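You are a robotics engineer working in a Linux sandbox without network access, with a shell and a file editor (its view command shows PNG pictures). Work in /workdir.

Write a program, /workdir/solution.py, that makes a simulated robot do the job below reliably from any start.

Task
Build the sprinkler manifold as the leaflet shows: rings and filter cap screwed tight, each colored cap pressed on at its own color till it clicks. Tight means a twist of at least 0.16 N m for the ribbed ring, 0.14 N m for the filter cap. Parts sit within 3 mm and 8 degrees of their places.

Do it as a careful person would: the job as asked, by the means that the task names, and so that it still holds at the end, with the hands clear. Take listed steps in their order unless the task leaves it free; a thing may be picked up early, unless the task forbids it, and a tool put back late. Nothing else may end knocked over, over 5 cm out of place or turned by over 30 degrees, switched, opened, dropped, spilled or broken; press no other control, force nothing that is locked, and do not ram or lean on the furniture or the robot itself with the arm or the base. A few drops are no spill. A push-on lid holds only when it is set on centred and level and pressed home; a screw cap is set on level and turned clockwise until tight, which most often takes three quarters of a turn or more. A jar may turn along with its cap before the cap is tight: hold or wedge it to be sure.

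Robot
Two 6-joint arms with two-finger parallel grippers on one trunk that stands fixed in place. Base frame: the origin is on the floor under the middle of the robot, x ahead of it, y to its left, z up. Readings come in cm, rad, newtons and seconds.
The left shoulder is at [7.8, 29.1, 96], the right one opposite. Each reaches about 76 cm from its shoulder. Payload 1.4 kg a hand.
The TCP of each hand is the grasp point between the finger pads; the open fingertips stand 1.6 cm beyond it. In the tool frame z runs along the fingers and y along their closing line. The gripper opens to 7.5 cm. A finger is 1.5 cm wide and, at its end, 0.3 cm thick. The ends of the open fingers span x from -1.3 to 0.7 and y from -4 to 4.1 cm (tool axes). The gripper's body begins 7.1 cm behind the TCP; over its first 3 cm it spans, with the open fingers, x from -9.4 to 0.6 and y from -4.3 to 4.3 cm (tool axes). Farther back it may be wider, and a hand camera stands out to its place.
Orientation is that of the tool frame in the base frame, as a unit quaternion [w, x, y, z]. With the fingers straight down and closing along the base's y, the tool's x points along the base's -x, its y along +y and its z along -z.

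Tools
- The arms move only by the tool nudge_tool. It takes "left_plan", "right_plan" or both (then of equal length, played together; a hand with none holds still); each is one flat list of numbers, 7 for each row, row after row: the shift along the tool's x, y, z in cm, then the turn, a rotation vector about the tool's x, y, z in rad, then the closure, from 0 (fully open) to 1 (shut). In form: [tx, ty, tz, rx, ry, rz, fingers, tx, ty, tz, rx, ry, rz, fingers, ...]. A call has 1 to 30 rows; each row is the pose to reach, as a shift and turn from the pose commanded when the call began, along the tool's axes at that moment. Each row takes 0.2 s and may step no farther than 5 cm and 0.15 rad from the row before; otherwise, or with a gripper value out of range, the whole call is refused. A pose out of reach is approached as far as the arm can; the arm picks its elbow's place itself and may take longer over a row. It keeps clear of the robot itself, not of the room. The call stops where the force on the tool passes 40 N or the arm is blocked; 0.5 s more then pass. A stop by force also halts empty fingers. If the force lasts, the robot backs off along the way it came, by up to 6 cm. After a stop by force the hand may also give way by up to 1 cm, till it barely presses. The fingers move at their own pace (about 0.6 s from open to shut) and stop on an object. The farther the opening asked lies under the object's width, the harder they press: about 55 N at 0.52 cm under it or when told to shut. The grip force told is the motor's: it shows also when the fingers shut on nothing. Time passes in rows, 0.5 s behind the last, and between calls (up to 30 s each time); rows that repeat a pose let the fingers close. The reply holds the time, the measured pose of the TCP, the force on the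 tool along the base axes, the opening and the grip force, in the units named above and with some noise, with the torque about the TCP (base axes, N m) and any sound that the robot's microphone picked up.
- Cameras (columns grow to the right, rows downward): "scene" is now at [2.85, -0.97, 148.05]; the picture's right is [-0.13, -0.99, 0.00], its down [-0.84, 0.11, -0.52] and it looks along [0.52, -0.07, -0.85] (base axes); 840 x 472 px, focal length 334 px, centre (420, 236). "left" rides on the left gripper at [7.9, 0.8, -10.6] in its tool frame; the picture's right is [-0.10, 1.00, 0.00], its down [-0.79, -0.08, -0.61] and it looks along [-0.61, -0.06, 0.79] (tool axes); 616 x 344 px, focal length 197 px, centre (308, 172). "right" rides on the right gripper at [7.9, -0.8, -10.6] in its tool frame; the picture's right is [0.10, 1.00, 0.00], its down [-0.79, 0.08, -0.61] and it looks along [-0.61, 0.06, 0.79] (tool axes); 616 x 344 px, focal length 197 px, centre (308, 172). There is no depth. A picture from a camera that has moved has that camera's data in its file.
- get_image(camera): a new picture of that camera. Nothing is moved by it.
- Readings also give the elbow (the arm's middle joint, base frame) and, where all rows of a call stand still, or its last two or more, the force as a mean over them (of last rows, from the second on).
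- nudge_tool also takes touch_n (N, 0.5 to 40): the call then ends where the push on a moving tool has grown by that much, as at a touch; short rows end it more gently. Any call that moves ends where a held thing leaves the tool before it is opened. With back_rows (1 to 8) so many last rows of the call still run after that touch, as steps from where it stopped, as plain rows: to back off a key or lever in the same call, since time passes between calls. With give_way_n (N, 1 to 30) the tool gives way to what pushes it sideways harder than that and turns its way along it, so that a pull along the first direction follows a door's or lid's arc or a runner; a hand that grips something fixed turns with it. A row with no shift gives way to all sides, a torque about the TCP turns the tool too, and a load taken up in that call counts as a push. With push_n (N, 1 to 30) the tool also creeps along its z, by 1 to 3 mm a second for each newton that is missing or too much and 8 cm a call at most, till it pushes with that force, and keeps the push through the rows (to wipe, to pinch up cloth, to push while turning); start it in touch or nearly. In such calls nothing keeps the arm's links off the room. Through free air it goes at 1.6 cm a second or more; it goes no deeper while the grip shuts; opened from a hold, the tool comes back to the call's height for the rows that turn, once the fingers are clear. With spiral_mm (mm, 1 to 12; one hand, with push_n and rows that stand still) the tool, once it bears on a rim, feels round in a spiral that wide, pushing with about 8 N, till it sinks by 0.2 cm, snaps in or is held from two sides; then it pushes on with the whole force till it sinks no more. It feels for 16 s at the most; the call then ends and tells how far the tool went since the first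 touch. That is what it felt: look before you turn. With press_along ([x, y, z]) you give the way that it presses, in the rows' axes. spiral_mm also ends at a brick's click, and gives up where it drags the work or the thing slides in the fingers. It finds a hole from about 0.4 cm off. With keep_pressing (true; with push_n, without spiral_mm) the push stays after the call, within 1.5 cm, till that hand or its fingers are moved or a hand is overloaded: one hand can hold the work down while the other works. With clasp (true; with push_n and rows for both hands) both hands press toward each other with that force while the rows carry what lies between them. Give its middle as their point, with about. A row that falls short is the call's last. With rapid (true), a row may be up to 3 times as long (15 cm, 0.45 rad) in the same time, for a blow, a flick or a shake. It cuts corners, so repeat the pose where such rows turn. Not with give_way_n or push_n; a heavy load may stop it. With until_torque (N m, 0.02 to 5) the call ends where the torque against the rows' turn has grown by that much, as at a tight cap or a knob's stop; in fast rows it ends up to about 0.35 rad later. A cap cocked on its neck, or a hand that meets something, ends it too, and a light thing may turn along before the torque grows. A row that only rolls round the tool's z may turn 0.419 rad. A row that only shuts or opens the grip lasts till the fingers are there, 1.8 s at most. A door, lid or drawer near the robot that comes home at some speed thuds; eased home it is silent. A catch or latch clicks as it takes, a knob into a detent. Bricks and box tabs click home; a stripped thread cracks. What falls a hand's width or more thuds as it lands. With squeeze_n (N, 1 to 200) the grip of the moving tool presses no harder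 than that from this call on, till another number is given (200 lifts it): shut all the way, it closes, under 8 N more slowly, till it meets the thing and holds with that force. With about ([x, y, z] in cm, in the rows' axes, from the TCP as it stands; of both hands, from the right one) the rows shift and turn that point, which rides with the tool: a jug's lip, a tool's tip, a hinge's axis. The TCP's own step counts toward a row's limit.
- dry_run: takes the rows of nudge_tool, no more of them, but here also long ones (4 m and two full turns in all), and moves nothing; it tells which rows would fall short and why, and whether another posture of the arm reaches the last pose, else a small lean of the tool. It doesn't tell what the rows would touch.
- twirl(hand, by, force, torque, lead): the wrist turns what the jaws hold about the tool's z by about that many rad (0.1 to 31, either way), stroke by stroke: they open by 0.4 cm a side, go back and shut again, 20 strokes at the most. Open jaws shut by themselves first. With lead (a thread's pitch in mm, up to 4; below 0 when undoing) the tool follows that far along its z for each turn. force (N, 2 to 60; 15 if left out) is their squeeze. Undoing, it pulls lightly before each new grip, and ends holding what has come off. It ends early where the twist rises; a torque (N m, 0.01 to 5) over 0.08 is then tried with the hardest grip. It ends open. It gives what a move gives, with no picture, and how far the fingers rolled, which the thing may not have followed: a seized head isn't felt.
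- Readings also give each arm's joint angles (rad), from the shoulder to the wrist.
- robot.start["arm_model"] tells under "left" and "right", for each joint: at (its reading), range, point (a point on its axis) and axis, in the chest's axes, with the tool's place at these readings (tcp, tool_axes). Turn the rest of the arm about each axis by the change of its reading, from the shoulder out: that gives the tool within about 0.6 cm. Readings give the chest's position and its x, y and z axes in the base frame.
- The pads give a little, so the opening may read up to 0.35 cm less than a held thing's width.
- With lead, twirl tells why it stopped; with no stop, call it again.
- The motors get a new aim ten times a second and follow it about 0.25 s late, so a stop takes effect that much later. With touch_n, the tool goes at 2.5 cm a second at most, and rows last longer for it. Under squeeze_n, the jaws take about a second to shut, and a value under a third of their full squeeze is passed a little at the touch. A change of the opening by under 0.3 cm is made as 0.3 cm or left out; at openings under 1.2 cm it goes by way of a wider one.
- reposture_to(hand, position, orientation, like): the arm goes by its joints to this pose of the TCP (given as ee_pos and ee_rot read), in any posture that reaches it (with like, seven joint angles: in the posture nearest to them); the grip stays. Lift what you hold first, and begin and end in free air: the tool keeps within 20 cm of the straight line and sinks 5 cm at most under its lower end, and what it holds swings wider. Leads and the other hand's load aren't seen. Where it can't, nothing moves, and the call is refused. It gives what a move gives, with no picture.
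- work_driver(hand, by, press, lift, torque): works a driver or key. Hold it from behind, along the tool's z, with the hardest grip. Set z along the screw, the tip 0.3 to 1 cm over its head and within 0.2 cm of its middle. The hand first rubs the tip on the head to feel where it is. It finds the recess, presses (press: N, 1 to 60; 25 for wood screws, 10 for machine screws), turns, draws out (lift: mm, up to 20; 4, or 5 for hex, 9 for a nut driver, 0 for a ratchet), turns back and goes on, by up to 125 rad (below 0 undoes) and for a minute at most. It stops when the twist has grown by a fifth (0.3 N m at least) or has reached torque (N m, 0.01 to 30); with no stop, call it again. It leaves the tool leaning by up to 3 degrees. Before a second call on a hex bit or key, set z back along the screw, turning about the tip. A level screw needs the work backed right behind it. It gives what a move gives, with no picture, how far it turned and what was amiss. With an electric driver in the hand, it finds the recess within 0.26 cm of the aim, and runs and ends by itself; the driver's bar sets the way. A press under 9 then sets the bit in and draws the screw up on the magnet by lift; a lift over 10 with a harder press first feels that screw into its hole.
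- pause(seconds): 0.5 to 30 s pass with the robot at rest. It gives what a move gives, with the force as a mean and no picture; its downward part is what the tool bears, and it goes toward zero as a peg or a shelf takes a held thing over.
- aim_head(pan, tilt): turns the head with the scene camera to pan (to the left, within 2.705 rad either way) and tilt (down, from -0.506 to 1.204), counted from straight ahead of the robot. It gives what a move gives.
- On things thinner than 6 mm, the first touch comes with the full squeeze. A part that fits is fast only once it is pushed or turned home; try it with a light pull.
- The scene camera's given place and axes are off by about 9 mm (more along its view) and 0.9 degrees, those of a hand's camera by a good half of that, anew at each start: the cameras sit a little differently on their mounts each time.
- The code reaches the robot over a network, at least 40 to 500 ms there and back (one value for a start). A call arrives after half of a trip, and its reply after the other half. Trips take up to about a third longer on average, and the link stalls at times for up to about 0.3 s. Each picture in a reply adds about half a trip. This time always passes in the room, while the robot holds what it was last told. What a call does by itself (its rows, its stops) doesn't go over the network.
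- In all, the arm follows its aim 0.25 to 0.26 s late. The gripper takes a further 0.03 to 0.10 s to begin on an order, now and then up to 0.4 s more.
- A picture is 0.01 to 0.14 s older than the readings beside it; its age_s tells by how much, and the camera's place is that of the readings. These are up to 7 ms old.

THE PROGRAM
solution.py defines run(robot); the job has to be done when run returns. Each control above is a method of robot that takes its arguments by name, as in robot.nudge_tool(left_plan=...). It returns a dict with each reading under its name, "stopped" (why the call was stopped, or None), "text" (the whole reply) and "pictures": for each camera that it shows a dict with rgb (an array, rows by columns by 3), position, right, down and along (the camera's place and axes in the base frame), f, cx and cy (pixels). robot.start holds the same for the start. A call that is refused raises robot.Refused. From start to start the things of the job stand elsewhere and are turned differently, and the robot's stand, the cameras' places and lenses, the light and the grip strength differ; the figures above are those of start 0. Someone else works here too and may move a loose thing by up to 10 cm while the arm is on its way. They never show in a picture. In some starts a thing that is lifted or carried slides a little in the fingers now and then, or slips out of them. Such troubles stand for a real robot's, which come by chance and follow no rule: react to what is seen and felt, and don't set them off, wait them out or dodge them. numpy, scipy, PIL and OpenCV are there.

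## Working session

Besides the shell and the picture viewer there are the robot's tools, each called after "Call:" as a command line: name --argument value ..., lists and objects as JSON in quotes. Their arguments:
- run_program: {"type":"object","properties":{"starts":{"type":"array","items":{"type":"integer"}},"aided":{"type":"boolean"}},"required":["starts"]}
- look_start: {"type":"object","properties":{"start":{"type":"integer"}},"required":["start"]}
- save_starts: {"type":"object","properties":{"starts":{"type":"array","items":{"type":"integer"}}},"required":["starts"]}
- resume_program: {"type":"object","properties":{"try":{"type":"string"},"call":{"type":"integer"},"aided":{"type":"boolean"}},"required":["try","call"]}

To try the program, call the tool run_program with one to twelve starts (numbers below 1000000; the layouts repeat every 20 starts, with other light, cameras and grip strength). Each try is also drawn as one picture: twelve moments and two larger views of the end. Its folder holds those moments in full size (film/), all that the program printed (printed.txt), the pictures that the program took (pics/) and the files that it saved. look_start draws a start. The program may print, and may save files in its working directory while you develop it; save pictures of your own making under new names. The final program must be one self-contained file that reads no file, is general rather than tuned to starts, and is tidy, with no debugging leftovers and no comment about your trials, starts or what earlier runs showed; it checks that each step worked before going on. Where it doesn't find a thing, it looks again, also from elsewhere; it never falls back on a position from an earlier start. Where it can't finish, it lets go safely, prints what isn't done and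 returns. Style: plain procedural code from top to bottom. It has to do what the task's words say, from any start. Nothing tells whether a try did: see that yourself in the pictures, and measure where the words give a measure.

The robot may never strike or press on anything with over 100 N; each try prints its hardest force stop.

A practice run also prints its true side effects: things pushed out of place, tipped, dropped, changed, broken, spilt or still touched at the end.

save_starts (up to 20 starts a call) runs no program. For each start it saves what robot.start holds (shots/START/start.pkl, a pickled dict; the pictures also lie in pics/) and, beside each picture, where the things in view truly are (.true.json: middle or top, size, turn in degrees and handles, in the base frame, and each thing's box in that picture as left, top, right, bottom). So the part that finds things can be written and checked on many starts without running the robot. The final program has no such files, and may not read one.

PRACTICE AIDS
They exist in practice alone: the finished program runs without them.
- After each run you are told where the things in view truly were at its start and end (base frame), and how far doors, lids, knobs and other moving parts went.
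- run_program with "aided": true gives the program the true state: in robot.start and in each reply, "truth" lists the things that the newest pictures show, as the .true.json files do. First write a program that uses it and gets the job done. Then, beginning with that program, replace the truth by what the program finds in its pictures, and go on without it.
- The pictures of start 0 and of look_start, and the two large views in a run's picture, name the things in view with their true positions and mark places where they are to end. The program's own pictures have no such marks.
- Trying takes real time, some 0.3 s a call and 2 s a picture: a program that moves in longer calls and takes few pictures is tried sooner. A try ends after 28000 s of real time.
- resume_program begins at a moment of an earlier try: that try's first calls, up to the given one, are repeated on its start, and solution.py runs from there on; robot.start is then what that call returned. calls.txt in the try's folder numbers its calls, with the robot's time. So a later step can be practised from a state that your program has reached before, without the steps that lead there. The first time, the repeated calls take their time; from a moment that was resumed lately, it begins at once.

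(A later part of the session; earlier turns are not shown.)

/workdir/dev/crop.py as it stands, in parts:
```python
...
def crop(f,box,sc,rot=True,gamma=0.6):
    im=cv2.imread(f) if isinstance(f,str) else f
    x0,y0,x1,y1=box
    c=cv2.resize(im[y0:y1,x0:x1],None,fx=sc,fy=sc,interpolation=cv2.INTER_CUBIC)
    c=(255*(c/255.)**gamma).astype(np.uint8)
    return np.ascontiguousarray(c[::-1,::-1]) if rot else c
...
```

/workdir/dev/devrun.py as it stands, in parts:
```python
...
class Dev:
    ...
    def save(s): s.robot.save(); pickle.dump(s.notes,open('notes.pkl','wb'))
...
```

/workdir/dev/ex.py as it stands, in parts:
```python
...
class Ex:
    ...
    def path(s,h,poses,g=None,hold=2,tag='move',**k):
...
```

Call:
run_program --starts '[512,514,516,517,518,509,504,519,515,513]'

```text
start 512: the program ran to its end; ended at 1784 s after 1129 calls; force stops 0; side effects: none; picture: runs/056_start512/film.png
truly, at the start (base frame, cm): valve diaphragm middle [38.1, -5.3, 74.8], turned 44.0 degrees; valve spring middle [44.2, -5.2, 74.8], turned 76.0 degrees; valve bonnet middle [72.5, 1.2, 75.3], turned 27.0 degrees; solenoid coil middle [51.8, -60.3, 75.5], turned 169.0 degrees; valve diaphragm middle [48.5, 19.9, 74.8], turned -21.0 degrees; valve spring middle [32.0, -41.8, 74.8], turned -90.0 degrees; valve bonnet middle [35.7, -13.7, 75.3], turned 77.0 degrees; solenoid coil middle [38.1, -45.4, 75.5], turned -81.0 degrees; valve diaphragm middle [49.7, -3.9, 74.8], turned -74.0 degrees; valve bonnet middle [63.8, -1.4, 75.3], turned -22.0 degrees; solenoid coil middle [57.4, -71.7, 75.5], turned 43.0 degrees; filter screen middle [48.2, 10.3, 76.8], turned -2.0 degrees; ribbed ring middle [43.3, -58.7, 74.7], turned -114.0 degrees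; red zone cap middle [38.5, -28.2, 74.7], turned 53.0 degrees; ribbed ring middle [59.3, -58.8, 74.7], turned -161.0 degrees; blue zone cap middle [38.1, -50.2, 74.7], turned 23.0 degrees
truly, at the end (base frame, cm): valve bonnet middle [54.0, -42.4, 80.9], turned -46.0 degrees; solenoid coil middle [48.0, -33.7, 80.3], turned -162.0 degrees; valve bonnet middle [54.0, -25.0, 80.9], turned 53.0 degrees; solenoid coil middle [48.0, -25.0, 80.3], turned -48.0 degrees; valve bonnet middle [53.9, -33.6, 80.9], turned -53.0 degrees; solenoid coil middle [48.0, -42.4, 80.3], turned 65.0 degrees; filter screen middle [53.9, -16.1, 79.0], turned -28.0 degrees; ribbed ring middle [54.0, -25.0, 80.2], turned -70.0 degrees; red zone cap middle [48.0, -25.0, 82.6], turned 43.0 degrees; ribbed ring middle [54.0, -33.7, 80.1], turned -164.0 degrees; blue zone cap middle [48.0, -33.7, 82.6], turned 51.0 degrees; ribbed ring middle [54.0, -42.4, 80.2], turned 86.0 degrees; yellow zone cap middle [48.0, -42.4, 82.6], turned -71.0 degrees; filter cap middle [54.0, -16.0, 80.8], turned 95.0 degrees
The manifold is built.

start 514: the program ran to its end; ended at 2101 s after 1154 calls; force stops 0; side effects: none; picture: runs/056_start514/film.png
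truly, at the start (base frame, cm): valve diaphragm middle [43.2, 16.2, 74.8], turned -160.0 degrees; valve spring middle [21.0, -6.7, 74.8], turned -67.0 degrees; valve bonnet middle [61.2, 19.4, 75.3], turned 147.0 degrees; solenoid coil middle [28.0, -28.2, 75.5], turned 8.0 degrees; valve diaphragm middle [26.9, 31.6, 74.8], turned -56.0 degrees; valve spring middle [26.6, -6.3, 74.8], turned 22.0 degrees; valve bonnet middle [30.4, 19.0, 75.3], turned -53.0 degrees; solenoid coil middle [48.2, -50.0, 75.5], turned 81.0 degrees; valve diaphragm middle [48.9, 24.2, 74.8], turned -68.0 degrees; valve spring middle [56.6, -7.2, 74.8], turned -113.0 degrees; valve bonnet middle [40.8, 31.1, 75.3], turned 60.0 degrees; solenoid coil middle [53.8, -28.0, 75.5], turned -174.0 degrees; filter screen middle [56.0, 10.1, 76.8], turned -82.0 degrees; ribbed ring middle [32.3, -40.4, 74.7], turned 38.0 degrees; red zone cap middle [23.2, -12.7, 74.7], turned -138.0 degrees; ribbed ring middle [43.4, -35.5, 74.7], turned -43.0 degrees
truly, at the end (base frame, cm): valve bonnet middle [44.0, -22.4, 80.9], turned -5.0 degrees; solenoid coil middle [37.9, -22.4, 80.3], turned -17.0 degrees; valve bonnet middle [44.0, -13.8, 80.9], turned -99.0 degrees; solenoid coil middle [38.0, -5.0, 80.3], turned 144.0 degrees; valve bonnet middle [43.9, -5.0, 80.9], turned 15.0 degrees; solenoid coil middle [38.0, -13.7, 80.3], turned -149.0 degrees; ribbed ring middle [44.0, -13.7, 80.1], turned 54.0 degrees; red zone cap middle [38.0, -5.0, 82.6], turned -122.0 degrees; ribbed ring middle [44.0, -22.4, 80.2], turned -27.0 degrees; blue zone cap middle [38.0, -13.7, 82.6], turned 124.0 degrees; ribbed ring middle [44.0, -5.0, 80.1], turned 177.0 degrees; yellow zone cap middle [38.0, -22.4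, 82.6], turned -150.0 degrees; filter cap middle [44.0, 4.0, 80.8], turned 122.0 degrees
The manifold is built.

start 516: the program ran to its end; ended at 2040 s after 1165 calls; force stops 0; side effects: none; picture: runs/056_start516/film.png
truly, at the start (base frame, cm): valve diaphragm middle [70.4, -0.3, 74.8], turned 74.0 degrees; valve spring middle [71.9, -24.9, 74.8], turned -78.0 degrees; valve bonnet middle [71.8, 19.1, 75.3], turned 99.0 degrees; solenoid coil middle [36.8, -30.4, 75.5], turned -83.0 degrees; valve diaphragm middle [70.5, 6.8, 74.8], turned 5.0 degrees; valve spring middle [41.3, -43.5, 74.8], turned 159.0 degrees; valve bonnet middle [56.5, 9.0, 75.3], turned -112.0 degrees; solenoid coil middle [35.3, -52.2, 75.5], turned 55.0 degrees; valve diaphragm middle [40.0, 24.3, 74.8], turned -75.0 degrees; valve spring middle [36.9, -35.6, 74.8], turned 99.0 degrees; valve bonnet middle [41.0, -0.4, 75.3], turned 10.0 degrees; solenoid coil middle [57.1, -51.3, 75.5], turned 168.0 degrees; filter screen middle [34.7, 7.7, 76.8], turned 65.0 degrees; ribbed ring middle [41.5, -49.5, 74.7], turned -90.0 degrees; red zone cap middle [32.1, -35.8, 74.7], turned -141.0 degrees; ribbed ring middle [50.0, -49.4, 74.7], turned 134.0 degrees
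truly, at the end (base frame, cm): valve bonnet middle [53.9, -37.4, 80.9], turned 8.0 degrees; solenoid coil middle [48.0, -20.0, 80.3], turned -70.0 degrees; valve bonnet middle [54.0, -28.7, 80.9], turned -177.0 degrees; solenoid coil middle [48.0, -28.8, 80.3], turned 93.0 degrees; valve bonnet middle [53.9, -20.0, 80.9], turned -17.0 degrees; solenoid coil middle [48.0, -37.3, 80.3], turned -178.0 degrees; ribbed ring middle [54.0, -28.7, 80.2], turned -56.0 degrees; red zone cap middle [48.0, -20.0, 82.6], turned -116.0 degrees; ribbed ring middle [54.0, -20.0, 80.2], turned 167.0 degrees; blue zone cap middle [48.0, -28.7, 82.6], turned -88.0 degrees; ribbed ring middle [54.0, -37.4, 80.2], turned -176.0 degrees; yellow zone cap middle [48.0, -37.4, 82.6], turned -150.0 degrees; filter cap middle [54.0, -11.0, 80.8], turned 163.0 degrees
The manifold is built.

start 517: the program ran to its end; ended at 2029 s after 1080 calls; force stops 0; side effects: none; picture: runs/056_start517/film.png
truly, at the start (base frame, cm): valve diaphragm middle [34.6, 3.9, 74.8], turned 5.0 degrees; valve spring middle [68.9, 5.3, 74.8], turned 162.0 degrees; valve bonnet middle [77.3, 13.0, 75.3], turned -130.0 degrees; solenoid coil middle [67.9, -34.8, 75.5], turned -44.0 degrees; valve diaphragm middle [37.0, -9.2, 74.8], turned -47.0 degrees; valve spring middle [61.3, 9.4, 74.8], turned 102.0 degrees; valve bonnet middle [37.5, 31.1, 75.3], turned 37.0 degrees; solenoid coil middle [76.0, -43.3, 75.5], turned 150.0 degrees; valve diaphragm middle [37.5, 14.2, 74.8], turned -151.0 degrees; valve spring middle [45.8, -49.0, 74.8], turned -71.0 degrees; valve bonnet middle [44.9, 14.5, 75.3], turned 49.0 degrees; solenoid coil middle [66.9, -40.8, 75.5], turned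 -93.0 degrees; filter screen middle [49.1, 23.5, 76.8], turned 21.0 degrees; ribbed ring middle [46.8, -38.3, 74.7], turned -74.0 degrees; red zone cap middle [37.9, -21.0, 74.7], turned -145.0 degrees; ribbed ring middle [50.9, -54.6, 74.7], turned -179.0 degrees
truly, at the end (base frame, cm): valve bonnet middle [54.0, -27.4, 80.9], turned 148.0 degrees; solenoid coil middle [48.1, -18.7, 80.3], turned -25.0 degrees; valve bonnet middle [54.1, -18.7, 80.9], turned -29.0 degrees; solenoid coil middle [47.9, -27.4, 80.3], turned 156.0 degrees; valve bonnet middle [54.0, -10.1, 80.9], turned 23.0 degrees; solenoid coil middle [48.1, -10.0, 80.3], turned -56.0 degrees; ribbed ring middle [54.0, -10.0, 80.1], turned -71.0 degrees; red zone cap middle [48.0, -10.0, 82.6], turned -134.0 degrees; ribbed ring middle [54.0, -18.7, 80.1], turned -165.0 degrees; blue zone cap middle [48.0, -18.7, 82.6], turned 71.0 degrees; ribbed ring middle [54.0, -27.4, 80.2], turned -87.0 degrees; yellow zone cap middle [48.0, -27.4, 82.6], turned 13.0 degrees; filter cap middle [54.0, -1.0, 80.8], turned -59.0 degrees
The manifold is built.

start 518: the program ran to its end; ended at 2252 s after 1240 calls; force stops 0; side effects: none; picture: runs/056_start518/film.png
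truly, at the start (base frame, cm): valve diaphragm middle [31.9, 6.4, 74.8], turned -83.0 degrees; valve spring middle [59.6, 0.2, 74.8], turned 98.0 degrees; valve bonnet middle [49.8, 18.7, 75.3], turned 76.0 degrees; solenoid coil middle [68.6, -37.4, 75.5], turned 73.0 degrees; valve diaphragm middle [56.9, 16.0, 74.8], turned -93.0 degrees; valve spring middle [36.3, -0.9, 74.8], turned 46.0 degrees; valve bonnet middle [46.7, 9.9, 75.3], turned 175.0 degrees; solenoid coil middle [37.1, -22.9, 75.5], turned 53.0 degrees; valve diaphragm middle [37.8, 14.6, 74.8], turned -133.0 degrees; valve spring middle [36.0, -5.8, 74.8], turned 180.0 degrees; valve bonnet middle [41.7, 21.5, 75.3], turned 104.0 degrees; solenoid coil middle [32.7, -47.5, 75.5], turned 137.0 degrees; filter screen middle [56.1, 24.0, 76.8], turned -91.0 degrees; ribbed ring middle [42.1, -49.7, 74.7], turned -106.0 degrees; red zone cap middle [38.9, -32.8, 74.7], turned -103.0 degrees; ribbed ring middle [57.2, -46.9, 74.7], turned -105.0 degrees
truly, at the end (base frame, cm): valve bonnet middle [54.0, -32.3, 80.9], turned -5.0 degrees; solenoid coil middle [47.9, -32.4, 80.3], turned 72.0 degrees; valve bonnet middle [54.0, -15.0, 80.9], turned 151.0 degrees; solenoid coil middle [48.0, -23.7, 80.3], turned 50.0 degrees; valve bonnet middle [54.0, -23.8, 80.9], turned 56.0 degrees; solenoid coil middle [48.0, -15.0, 80.3], turned -174.0 degrees; filter screen middle [54.1, -6.0, 79.0], turned -122.0 degrees; ribbed ring middle [54.0, -15.0, 80.2], turned -58.0 degrees; red zone cap middle [48.0, -15.0, 82.6], turned -82.0 degrees; ribbed ring middle [54.0, -23.7, 80.1], turned -107.0 degrees; blue zone cap middle [48.0, -23.7, 82.6], turned 128.0 degrees; ribbed ring middle [54.0, -32.4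, 80.1], turned -47.0 degrees; yellow zone cap middle [48.0, -32.4, 82.6], turned -163.0 degrees; filter cap middle [54.0, -6.0, 80.8], turned 43.0 degrees
The manifold is built.

start 509: the program ran to its end; ended at 2049 s after 1152 calls; force stops 0; side effects: none; picture: runs/056_start509/film.png
truly, at the start (base frame, cm): valve diaphragm middle [72.0, -11.5, 74.8], turned -97.0 degrees; valve bonnet middle [40.2, -14.9, 75.3], turned -127.0 degrees; solenoid coil middle [72.6, -25.4, 75.5], turned -21.0 degrees; valve diaphragm middle [45.2, 19.3, 74.8], turned 125.0 degrees; valve spring middle [40.6, -2.2, 74.8], turned 14.0 degrees; valve bonnet middle [44.5, 30.6, 75.3], turned 152.0 degrees; solenoid coil middle [71.7, -58.6, 75.5], turned -93.0 degrees; valve diaphragm middle [49.6, 10.0, 74.8], turned 128.0 degrees; valve spring middle [43.3, -25.7, 74.8], turned -75.0 degrees; valve bonnet middle [53.3, 18.7, 75.3], turned 133.0 degrees; solenoid coil middle [44.0, -54.8, 75.5], turned 115.0 degrees; filter screen middle [49.7, 4.2, 76.8], turned -15.0 degrees; ribbed ring middle [46.0, -44.2, 74.7], turned -92.0 degrees; red zone cap middle [38.3, -38.0, 74.7], turned -90.0 degrees; ribbed ring middle [54.2, -48.1, 74.7], turned -71.0 degrees; blue zone cap middle [42.7, -34.3, 74.7], turned -165.0 degrees
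truly, at the end (base frame, cm): valve bonnet middle [59.0, -15.1, 80.9], turned -120.0 degrees; solenoid coil middle [53.1, -32.4, 80.3], turned -36.0 degrees; valve bonnet middle [58.9, -32.3, 80.9], turned 37.0 degrees; solenoid coil middle [53.1, -23.7, 80.3], turned -61.0 degrees; valve bonnet middle [59.0, -23.7, 80.9], turned 92.0 degrees; solenoid coil middle [53.0, -15.0, 80.3], turned 165.0 degrees; ribbed ring middle [59.0, -15.0, 80.1], turned -102.0 degrees; red zone cap middle [53.0, -15.0, 82.6], turned -58.0 degrees; ribbed ring middle [59.0, -23.7, 80.2], turned -50.0 degrees; blue zone cap middle [53.0, -23.7, 82.6], turned -152.0 degrees; ribbed ring middle [59.0, -32.4, 80.1], turned -136.0 degrees; yellow zone cap middle [53.0, -32.4, 82.6], turned 21.0 degrees; filter cap middle [59.0, -6.0, 80.8], turned 70.0 degrees
The manifold is built.

start 504: the program ran to its end; ended at 1781 s after 1111 calls; force stops 0; side effects: none; picture: runs/056_start504/film.png
truly, at the start (base frame, cm): valve diaphragm middle [39.3, 8.5, 74.8], turned 76.0 degrees; valve spring middle [47.7, -4.9, 74.8], turned 128.0 degrees; valve bonnet middle [40.4, -1.5, 75.3], turned -106.0 degrees; solenoid coil middle [38.9, -44.1, 75.5], turned 8.0 degrees; valve diaphragm middle [47.1, 6.2, 74.8], turned 47.0 degrees; valve spring middle [67.8, -7.3, 74.8], turned 94.0 degrees; valve bonnet middle [36.9, -19.6, 75.3], turned -83.0 degrees; solenoid coil middle [60.2, -71.4, 75.5], turned -30.0 degrees; valve diaphragm middle [54.4, 8.8, 74.8], turned -175.0 degrees; valve spring middle [44.9, -49.7, 74.8], turned -174.0 degrees; valve bonnet middle [60.0, 16.5, 75.3], turned -37.0 degrees; solenoid coil middle [67.1, -50.3, 75.5], turned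 -118.0 degrees; filter screen middle [36.6, -8.4, 76.8], turned -101.0 degrees; ribbed ring middle [40.4, -55.4, 74.7], turned 80.0 degrees; red zone cap middle [36.2, -27.7, 74.7], turned -23.0 degrees; ribbed ring middle [50.2, -60.8, 74.7], turned -144.0 degrees
truly, at the end (base frame, cm): valve bonnet middle [53.9, -33.7, 80.9], turned -152.0 degrees; solenoid coil middle [48.0, -25.1, 80.3], turned 38.0 degrees; valve bonnet middle [54.0, -25.0, 80.9], turned -95.0 degrees; solenoid coil middle [48.0, -42.4, 80.3], turned -3.0 degrees; valve bonnet middle [54.0, -42.4, 80.9], turned -136.0 degrees; solenoid coil middle [48.0, -33.7, 80.3], turned -109.0 degrees; ribbed ring middle [54.0, -25.0, 80.2], turned 123.0 degrees; red zone cap middle [48.0, -25.0, 82.6], turned -20.0 degrees; ribbed ring middle [54.0, -33.7, 80.1], turned -123.0 degrees; blue zone cap middle [48.0, -33.7, 82.6], turned 59.0 degrees; ribbed ring middle [54.0, -42.4, 80.2], turned -83.0 degrees; yellow zone cap middle [48.0, -42.4, 82.6], turned 11.0 degrees; filter cap middle [54.0, -16.0, 80.8], turned 8.0 degrees
The manifold is built.

start 519: the program ran to its end; ended at 1832 s after 1062 calls; force stops 0; side effects: none; picture: runs/056_start519/film.png
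truly, at the start (base frame, cm): valve diaphragm middle [35.3, 10.2, 74.8], turned -23.0 degrees; valve spring middle [65.6, -13.7, 74.8], turned 18.0 degrees; valve bonnet middle [32.8, 17.6, 75.3], turned -99.0 degrees; solenoid coil middle [64.1, -32.5, 75.5], turned -101.0 degrees; valve diaphragm middle [53.0, 12.5, 74.8], turned 138.0 degrees; valve spring middle [39.0, -12.7, 74.8], turned 177.0 degrees; valve bonnet middle [62.0, 9.1, 75.3], turned 27.0 degrees; solenoid coil middle [35.5, -48.1, 75.5], turned -16.0 degrees; valve diaphragm middle [49.2, 23.7, 74.8], turned 109.0 degrees; valve spring middle [33.6, -27.4, 74.8], turned -123.0 degrees; valve bonnet middle [39.2, 29.3, 75.3], turned 87.0 degrees; solenoid coil middle [42.1, -54.9, 75.5], turned 114.0 degrees; filter screen middle [71.6, 8.5, 76.8], turned 96.0 degrees; ribbed ring middle [42.6, -40.3, 74.7], turned 94.0 degrees; red zone cap middle [38.3, -19.9, 74.7], turned 105.0 degrees; ribbed ring middle [51.1, -40.7, 74.7], turned 27.0 degrees
truly, at the end (base frame, cm): valve bonnet middle [54.0, -10.0, 80.9], turned -137.0 degrees; solenoid coil middle [48.0, -27.4, 80.3], turned -94.0 degrees; valve bonnet middle [53.9, -27.5, 80.9], turned -39.0 degrees; solenoid coil middle [48.0, -18.7, 80.3], turned 32.0 degrees; valve bonnet middle [54.0, -18.6, 80.9], turned 10.0 degrees; solenoid coil middle [48.0, -10.0, 80.3], turned 176.0 degrees; ribbed ring middle [54.0, -10.0, 80.2], turned 111.0 degrees; red zone cap middle [48.0, -10.0, 82.6], turned 113.0 degrees; ribbed ring middle [54.0, -18.7, 80.1], turned 35.0 degrees; blue zone cap middle [48.0, -18.7, 82.6], turned 46.0 degrees; ribbed ring middle [54.0, -27.4, 80.1], turned -67.0 degrees; yellow zone cap middle [48.0, -27.4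, 82.6], turned -13.0 degrees; filter cap middle [54.0, -1.0, 80.8], turned -150.0 degrees
The manifold is built.

start 515: the program ran to its end; ended at 1888 s after 1090 calls; force stops 0; side effects: none; picture: runs/056_start515/film.png
truly, at the start (base frame, cm): valve diaphragm middle [32.8, -5.3, 74.8], turned -25.0 degrees; valve spring middle [44.3, 0.1, 74.8], turned -130.0 degrees; valve bonnet middle [33.6, 15.7, 75.3], turned 106.0 degrees; solenoid coil middle [26.1, -64.8, 75.5], turned -79.0 degrees; valve diaphragm middle [27.1, -24.7, 74.8], turned -127.0 degrees; valve spring middle [29.1, 0.9, 74.8], turned -116.0 degrees; valve bonnet middle [50.9, 4.3, 75.3], turned 102.0 degrees; solenoid coil middle [34.4, -62.9, 75.5], turned -99.0 degrees; valve diaphragm middle [56.9, 12.9, 74.8], turned 154.0 degrees; valve spring middle [25.1, -46.9, 74.8], turned -109.0 degrees; valve bonnet middle [26.1, -17.9, 75.3], turned -93.0 degrees; solenoid coil middle [31.9, -73.3, 75.5], turned -128.0 degrees; filter screen middle [53.6, -6.8, 76.8], turned -135.0 degrees; ribbed ring middle [26.4, -57.0, 74.7], turned 68.0 degrees; red zone cap middle [36.8, -52.5, 74.7], turned -96.0 degrees; ribbed ring middle [45.8, -55.9, 74.7], turned -97.0 degrees
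truly, at the end (base frame, cm): valve bonnet middle [44.0, -33.8, 80.9], turned 41.0 degrees; solenoid coil middle [38.0, -25.0, 80.3], turned -8.0 degrees; valve bonnet middle [44.0, -42.5, 80.9], turned 45.0 degrees; solenoid coil middle [38.1, -33.7, 80.3], turned -56.0 degrees; valve bonnet middle [44.0, -25.1, 80.9], turned -111.0 degrees; solenoid coil middle [38.0, -42.5, 80.3], turned -90.0 degrees; ribbed ring middle [44.0, -25.0, 80.1], turned 105.0 degrees; red zone cap middle [38.0, -25.0, 82.6], turned -42.0 degrees; ribbed ring middle [44.0, -33.7, 80.1], turned -96.0 degrees; blue zone cap middle [38.0, -33.7, 82.6], turned -61.0 degrees; ribbed ring middle [44.0, -42.4, 80.2], turned 51.0 degrees; yellow zone cap middle [38.0, -42.4, 82.6], turned -103.0 degrees; filter cap middle [44.0, -16.0, 80.8], turned 71.0 degrees
The manifold is built.

start 513: the program ran to its end; ended at 1717 s after 1104 calls; force stops 0; side effects: none; picture: runs/056_start513/film.png
truly, at the start (base frame, cm): valve diaphragm middle [45.4, 29.7, 74.8], turned 129.0 degrees; valve spring middle [31.6, -6.2, 74.8], turned 27.0 degrees; valve bonnet middle [66.0, 33.9, 75.3], turned 155.0 degrees; solenoid coil middle [62.8, -50.9, 75.5], turned 158.0 degrees; valve diaphragm middle [59.8, 14.8, 74.8], turned -50.0 degrees; valve spring middle [33.8, -10.8, 74.8], turned -34.0 degrees; valve bonnet middle [38.1, 2.8, 75.3], turned 92.0 degrees; solenoid coil middle [55.2, -48.7, 75.5], turned 11.0 degrees; valve diaphragm middle [67.2, 4.9, 74.8], turned -82.0 degrees; valve spring middle [33.0, -18.5, 74.8], turned 50.0 degrees; valve bonnet middle [42.4, 37.4, 75.3], turned -85.0 degrees; solenoid coil middle [64.6, -16.4, 75.5], turned 106.0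 degrees; filter screen middle [55.6, 22.6, 76.8], turned -82.0 degrees; ribbed ring middle [44.0, -50.5, 74.7], turned 97.0 degrees; red zone cap middle [35.1, -38.7, 74.7], turned -175.0 degrees; ribbed ring middle [46.1, -41.7, 74.7], turned -95.0 degrees
truly, at the end (base frame, cm): valve bonnet middle [54.0, -27.3, 80.9], turned 64.0 degrees; solenoid coil middle [48.0, -18.7, 80.3], turned -168.0 degrees; valve bonnet middle [53.9, -10.0, 80.9], turned 69.0 degrees; solenoid coil middle [48.0, -10.1, 80.3], turned 58.0 degrees; valve bonnet middle [54.0, -18.6, 80.9], turned -179.0 degrees; solenoid coil middle [47.9, -27.4, 80.3], turned 83.0 degrees; filter screen middle [54.1, -1.0, 79.0], turned -108.0 degrees; ribbed ring middle [54.0, -18.7, 80.1], turned 112.0 degrees; red zone cap middle [48.0, -10.0, 82.6], turned -133.0 degrees; ribbed ring middle [54.0, -10.0, 80.1], turned -78.0 degrees; blue zone cap middle [48.0, -18.7, 82.6], turned -125.0 degrees; ribbed ring middle [54.0, -27.4, 80.1], turned -114.0 degrees; yellow zone cap middle [48.0, -27.4, 82.6], turned -36.0 degrees; filter cap middle [54.0, -1.0, 80.8], turned -103.0 degrees
The manifold is built.
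```

```bash
cd /workdir && cmp solution.py keep/solution_056.py && echo same && ls runs/056_start512 && ls runs/056_start512/film | head -20 && for d in runs/056_start*; do echo $d: $(cat $d/printed.txt | cut -c1-200 | head -5); done; head -c 1500 runs/056_start512/calls.txt
```

```text
same
calls.txt
film
film.png
pics
printed.txt
solution.py
00_0s.png
01_51s.png
02_104s.png
03_204s.png
04_304s.png
05_454s.png
06_628s.png
07_770s.png
08_958s.png
09_1254s.png
10_1497s.png
11_1784s.png
runs/056_start504: The manifold is built.
runs/056_start509: The manifold is built.
runs/056_start512: The manifold is built.
runs/056_start513: The manifold is built.
runs/056_start514: The manifold is built.
runs/056_start515: The manifold is built.
runs/056_start516: The manifold is built.
runs/056_start517: The manifold is built.
runs/056_start518: The manifold is built.
runs/056_start519: The manifold is built.
1 4.6 s nudge_tool
2 5.4 s reposture_to
3 8.8 s nudge_tool
4 9.6 s reposture_to
5 9.7 s get_image
6 16.4 s nudge_tool
7 16.5 s get_image
8 20.9 s nudge_tool
9 21.0 s get_image
10 24.3 s nudge_tool
11 24.4 s get_image
12 27.0 s nudge_tool
13 27.1 s get_image
14 29.8 s nudge_tool
15 29.9 s get_image
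16 33.2 s nudge_tool
17 33.3 s get_image
18 37.5 s nudge_tool
19 41.2 s nudge_tool
20 44.6 s nudge_tool
21 44.7 s get_image
22 47.3 s nudge_tool
23 47.3 s get_image
24 50.6 s nudge_tool
25 50.7 s get_image
26 53.5 s nudge_tool
27 53.5 s get_image
28 57.0 s nudge_tool
29 57.0 s get_image
30 59.8 s nudge_tool
31 59.9 s get_image
32 68.1 s nudge_tool
33 68.2 s get_image
34 70.1 s nudge_tool
35 70.2 s get_image
36 71.9 s nudge_tool
37 73.0 s nudge_tool
38 73.1 s get_image
39 75.6 s nudge_tool
40 77.2 s nudge_tool
41 77.2 s get_image
42 81.9 s nudge_tool
43 82.0 s get_image
44 83.5 s nudge_tool
45 83.6 s get_image
46 84.9 s nudge_tool
47 86.0 s nudge_tool
48 87.2 s nudge_tool
49 88.4 s nudge_tool
50 89.6 s nudge_tool
51 90.8 s nudge_tool
52 92.0 s nudge_tool
53 93.2 s nudge_tool
54 95.3 s nudge_tool
55 96.5 s nudge_tool
56 97.7 s nudge_tool
57 98.9 s nudge_tool
58 100.1 s nudge_tool
59 100.2 s get_image
60 102.5 s nudge_tool
61 104.3 s nudge_tool
62 104.3 s get_image
63 107.8 s nudge_tool
64 107.9 s get_image
65 109.9 s nudge_tool
66 111.3 s nudge_tool
67 112.5 s nudge_tool
68 113.7 s nudge_tool
69 114.8 s nudge_tool
70 116.0 s nudge_tool
71 117.2 s nudge_tool
72 118.4 s nudge_tool
73 12
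```

View /workdir/runs/056_start512/film.png

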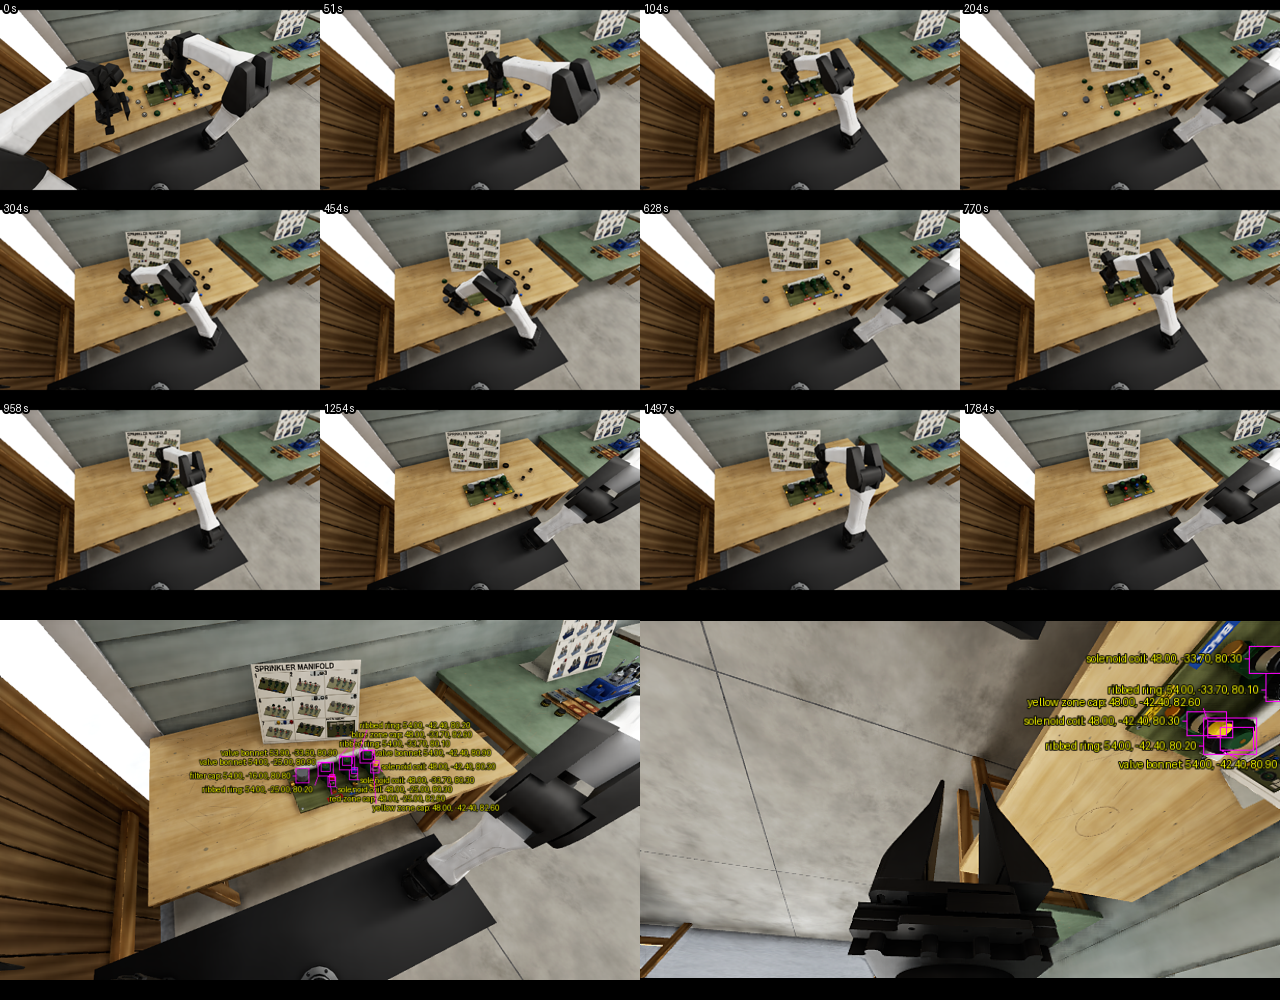

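```bash
cd /workdir && for d in runs/056_start*; do echo "$d: $(awk '{$1="";$2="";$3="";print}' $d/calls.txt | sort | uniq -c | sort -rn | cut -c1-90 | tr '\n' ';') scene pics: $(ls $d/pics | grep scene | grep png | tr '\n' ' ' | sed 's/_scene.png//g')"; done; ls runs/056_start512/pics | head -6; cat runs/056_start512/pics/$(ls runs/056_start512/pics | grep json | sed -n 5p) | cut -c1-600
python3 - <<'E'
import glob
from PIL import Image, ImageDraw
ds=sorted(glob.glob('/workdir/runs/056_start*'))
W,H=500,290
sheet=Image.new('RGB',(W*3,H*4))
for k,d in enumerate(ds):
    f=sorted(glob.glob(d+'/film/*.png'))[-1]
    im=Image.open(f).convert('RGB')
    w,h=im.size
    im=im.crop((int(w*.15),int(h*.05),int(w*.85),int(h*.75))).resize((W,H),Image.LANCZOS)
    ImageDraw.Draw(im).text((4,4),d[-3:],fill=(255,255,0))
    sheet.paste(im,(k%3*W,k//3*H))
sheet.save('/workdir/dev/ends_056.png'); print(w,h)
E
```

```text
runs/056_start504:     879    nudge_tool;    221    get_image;     11    reposture_to; scene pics: 000 006 701 
runs/056_start509:     903    nudge_tool;    230    get_image;     19    reposture_to; scene pics: 000 006 1046 1056 482 999 
runs/056_start512:     893    nudge_tool;    225    get_image;     11    reposture_to; scene pics: 000 006 186 330 513 831 841 
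runs/056_start513:     879    nudge_tool;    216    get_image;      9    reposture_to; scene pics: 000 006 
runs/056_start514:     919    nudge_tool;    225    get_image;     10    reposture_to; scene pics: 000 006 1121 1151 
runs/056_start515:     878    nudge_tool;    204    get_image;      8    reposture_to; scene pics: 000 006 988 
runs/056_start516:     927    nudge_tool;    226    get_image;     12    reposture_to; scene pics: 000 006 252 
runs/056_start517:     859    nudge_tool;    212    get_image;      9    reposture_to; scene pics: 000 006 543 963 
runs/056_start518:     995    nudge_tool;    232    get_image;     13    reposture_to; scene pics: 000 007 382 923 
runs/056_start519:     845    nudge_tool;    209    get_image;      8    reposture_to; scene pics: 000 007 
000_left.json
000_left.png
000_right.json
000_right.png
000_scene.json
000_scene.png
{"position": [29.89, 2.07, 105.95], "right": [0.828, 0.5601, 0.0244], "down": [0.306, -0.488, 0.8174], "along": [0.4698, -0.6695, -0.5754], "f": 197.3, "cx": 308.0, "cy": 172.0, "age_s": 0.044}
640 400
```

View /workdir/dev/ends_056.png

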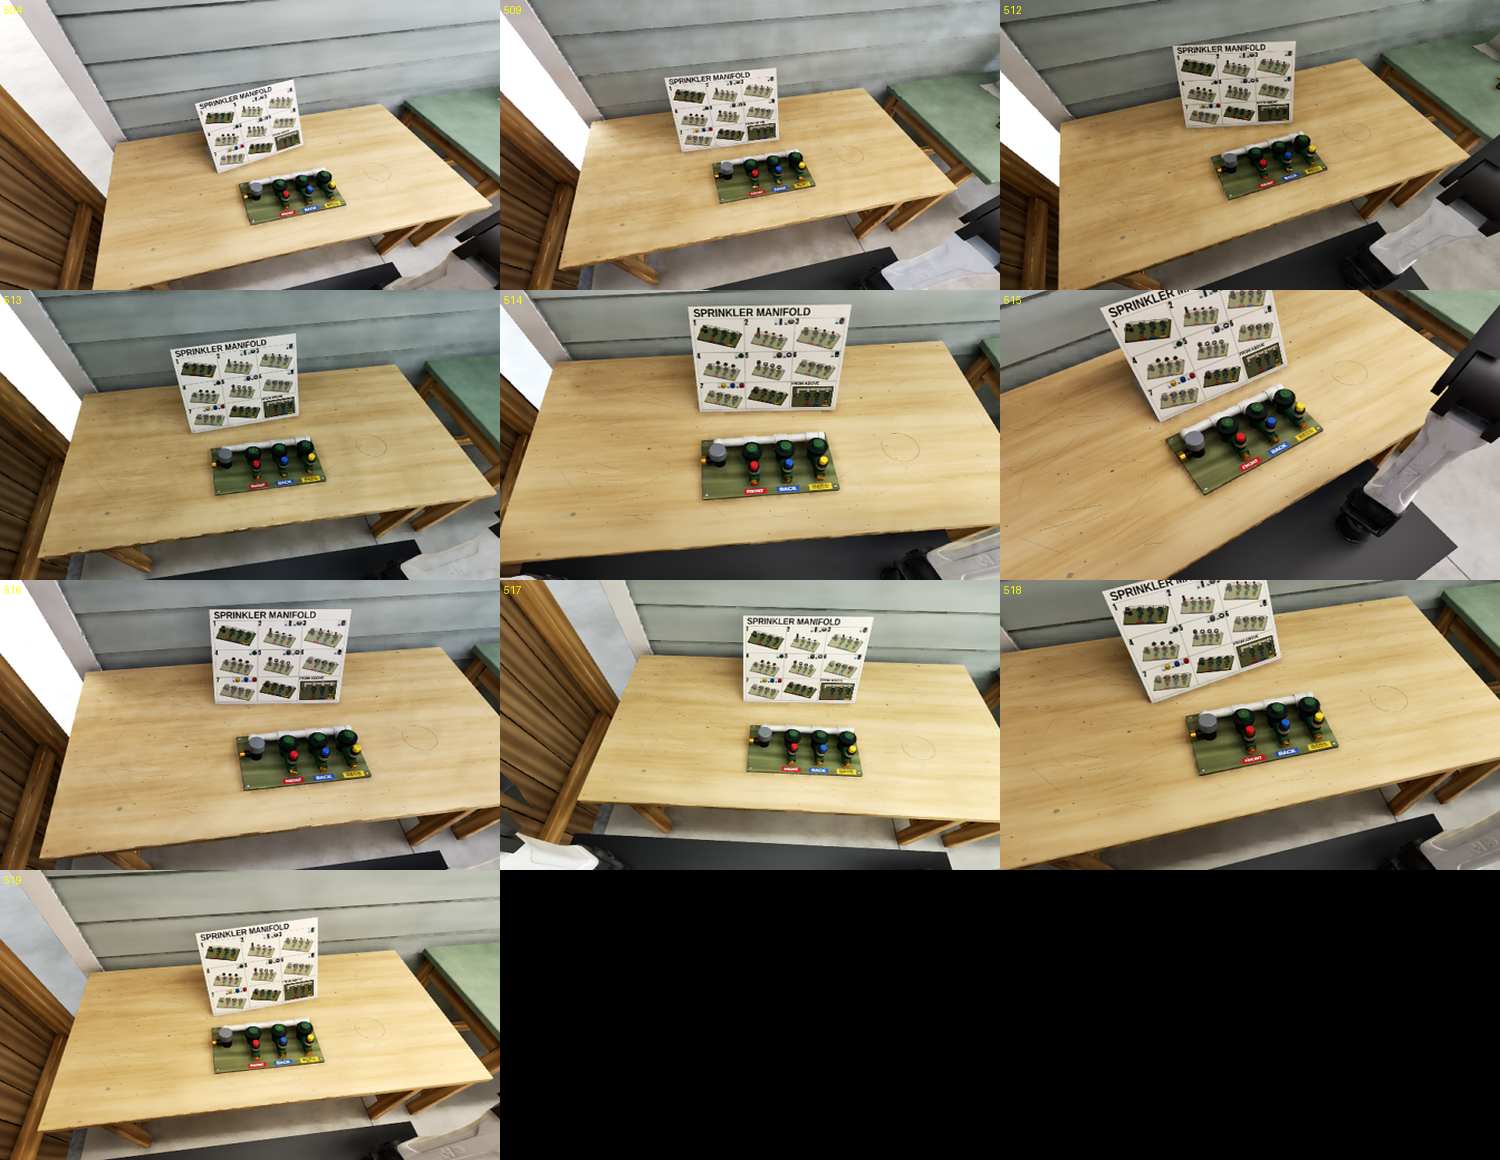

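```bash
cd /workdir && cat > dev/retries.py <<'E'
"""python3 dev/retries.py RUN: sheets of the last hand pictures before each further head picture"""
import glob,sys,os
from PIL import Image, ImageDraw
rows=[]
for d in sorted(glob.glob('/workdir/runs/%s_start*'%sys.argv[1])):
    pics=sorted((int(os.path.basename(f).split('_')[0]),f) for f in glob.glob(d+'/pics/*.png'))
    for k,(n,f) in enumerate(pics):
        if 'scene' in f and n>10:
            rows.append((d.split('start')[-1],[p for p in pics[:k] if 'scene' not in p[1]][-4:]+[(n,f)]))
W,H,N=330,220,6
for s in range(0,len(rows),N):
    part=rows[s:s+N]
    sheet=Image.new('RGB',(W*5,H*len(part)))
    for r,(name,ps) in enumerate(part):
        for c,(n,f) in enumerate(ps):
            im=Image.open(f).convert('RGB'); w,h=im.size
            im=im.crop((w//2-210,h//2-190,w//2+210,h//2+90)) if 'scene' in f else im.crop((w//2-165,h//2-90,w//2+165,h//2+130))
            im=im.resize((W,H),Image.LANCZOS); dr=ImageDraw.Draw(im); dr.rectangle((0,0,120,14),fill=0)
            dr.text((3,2),'%s %s'%(name,os.path.basename(f)[:-4]),fill=(255,255,0))
            sheet.paste(im,(c*W,r*H))
    sheet.save('/workdir/dev/retries_%s_%d.png'%(sys.argv[1],s//N))
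print(len(rows))
E
python3 dev/retries.py 056
```

```text
18
```

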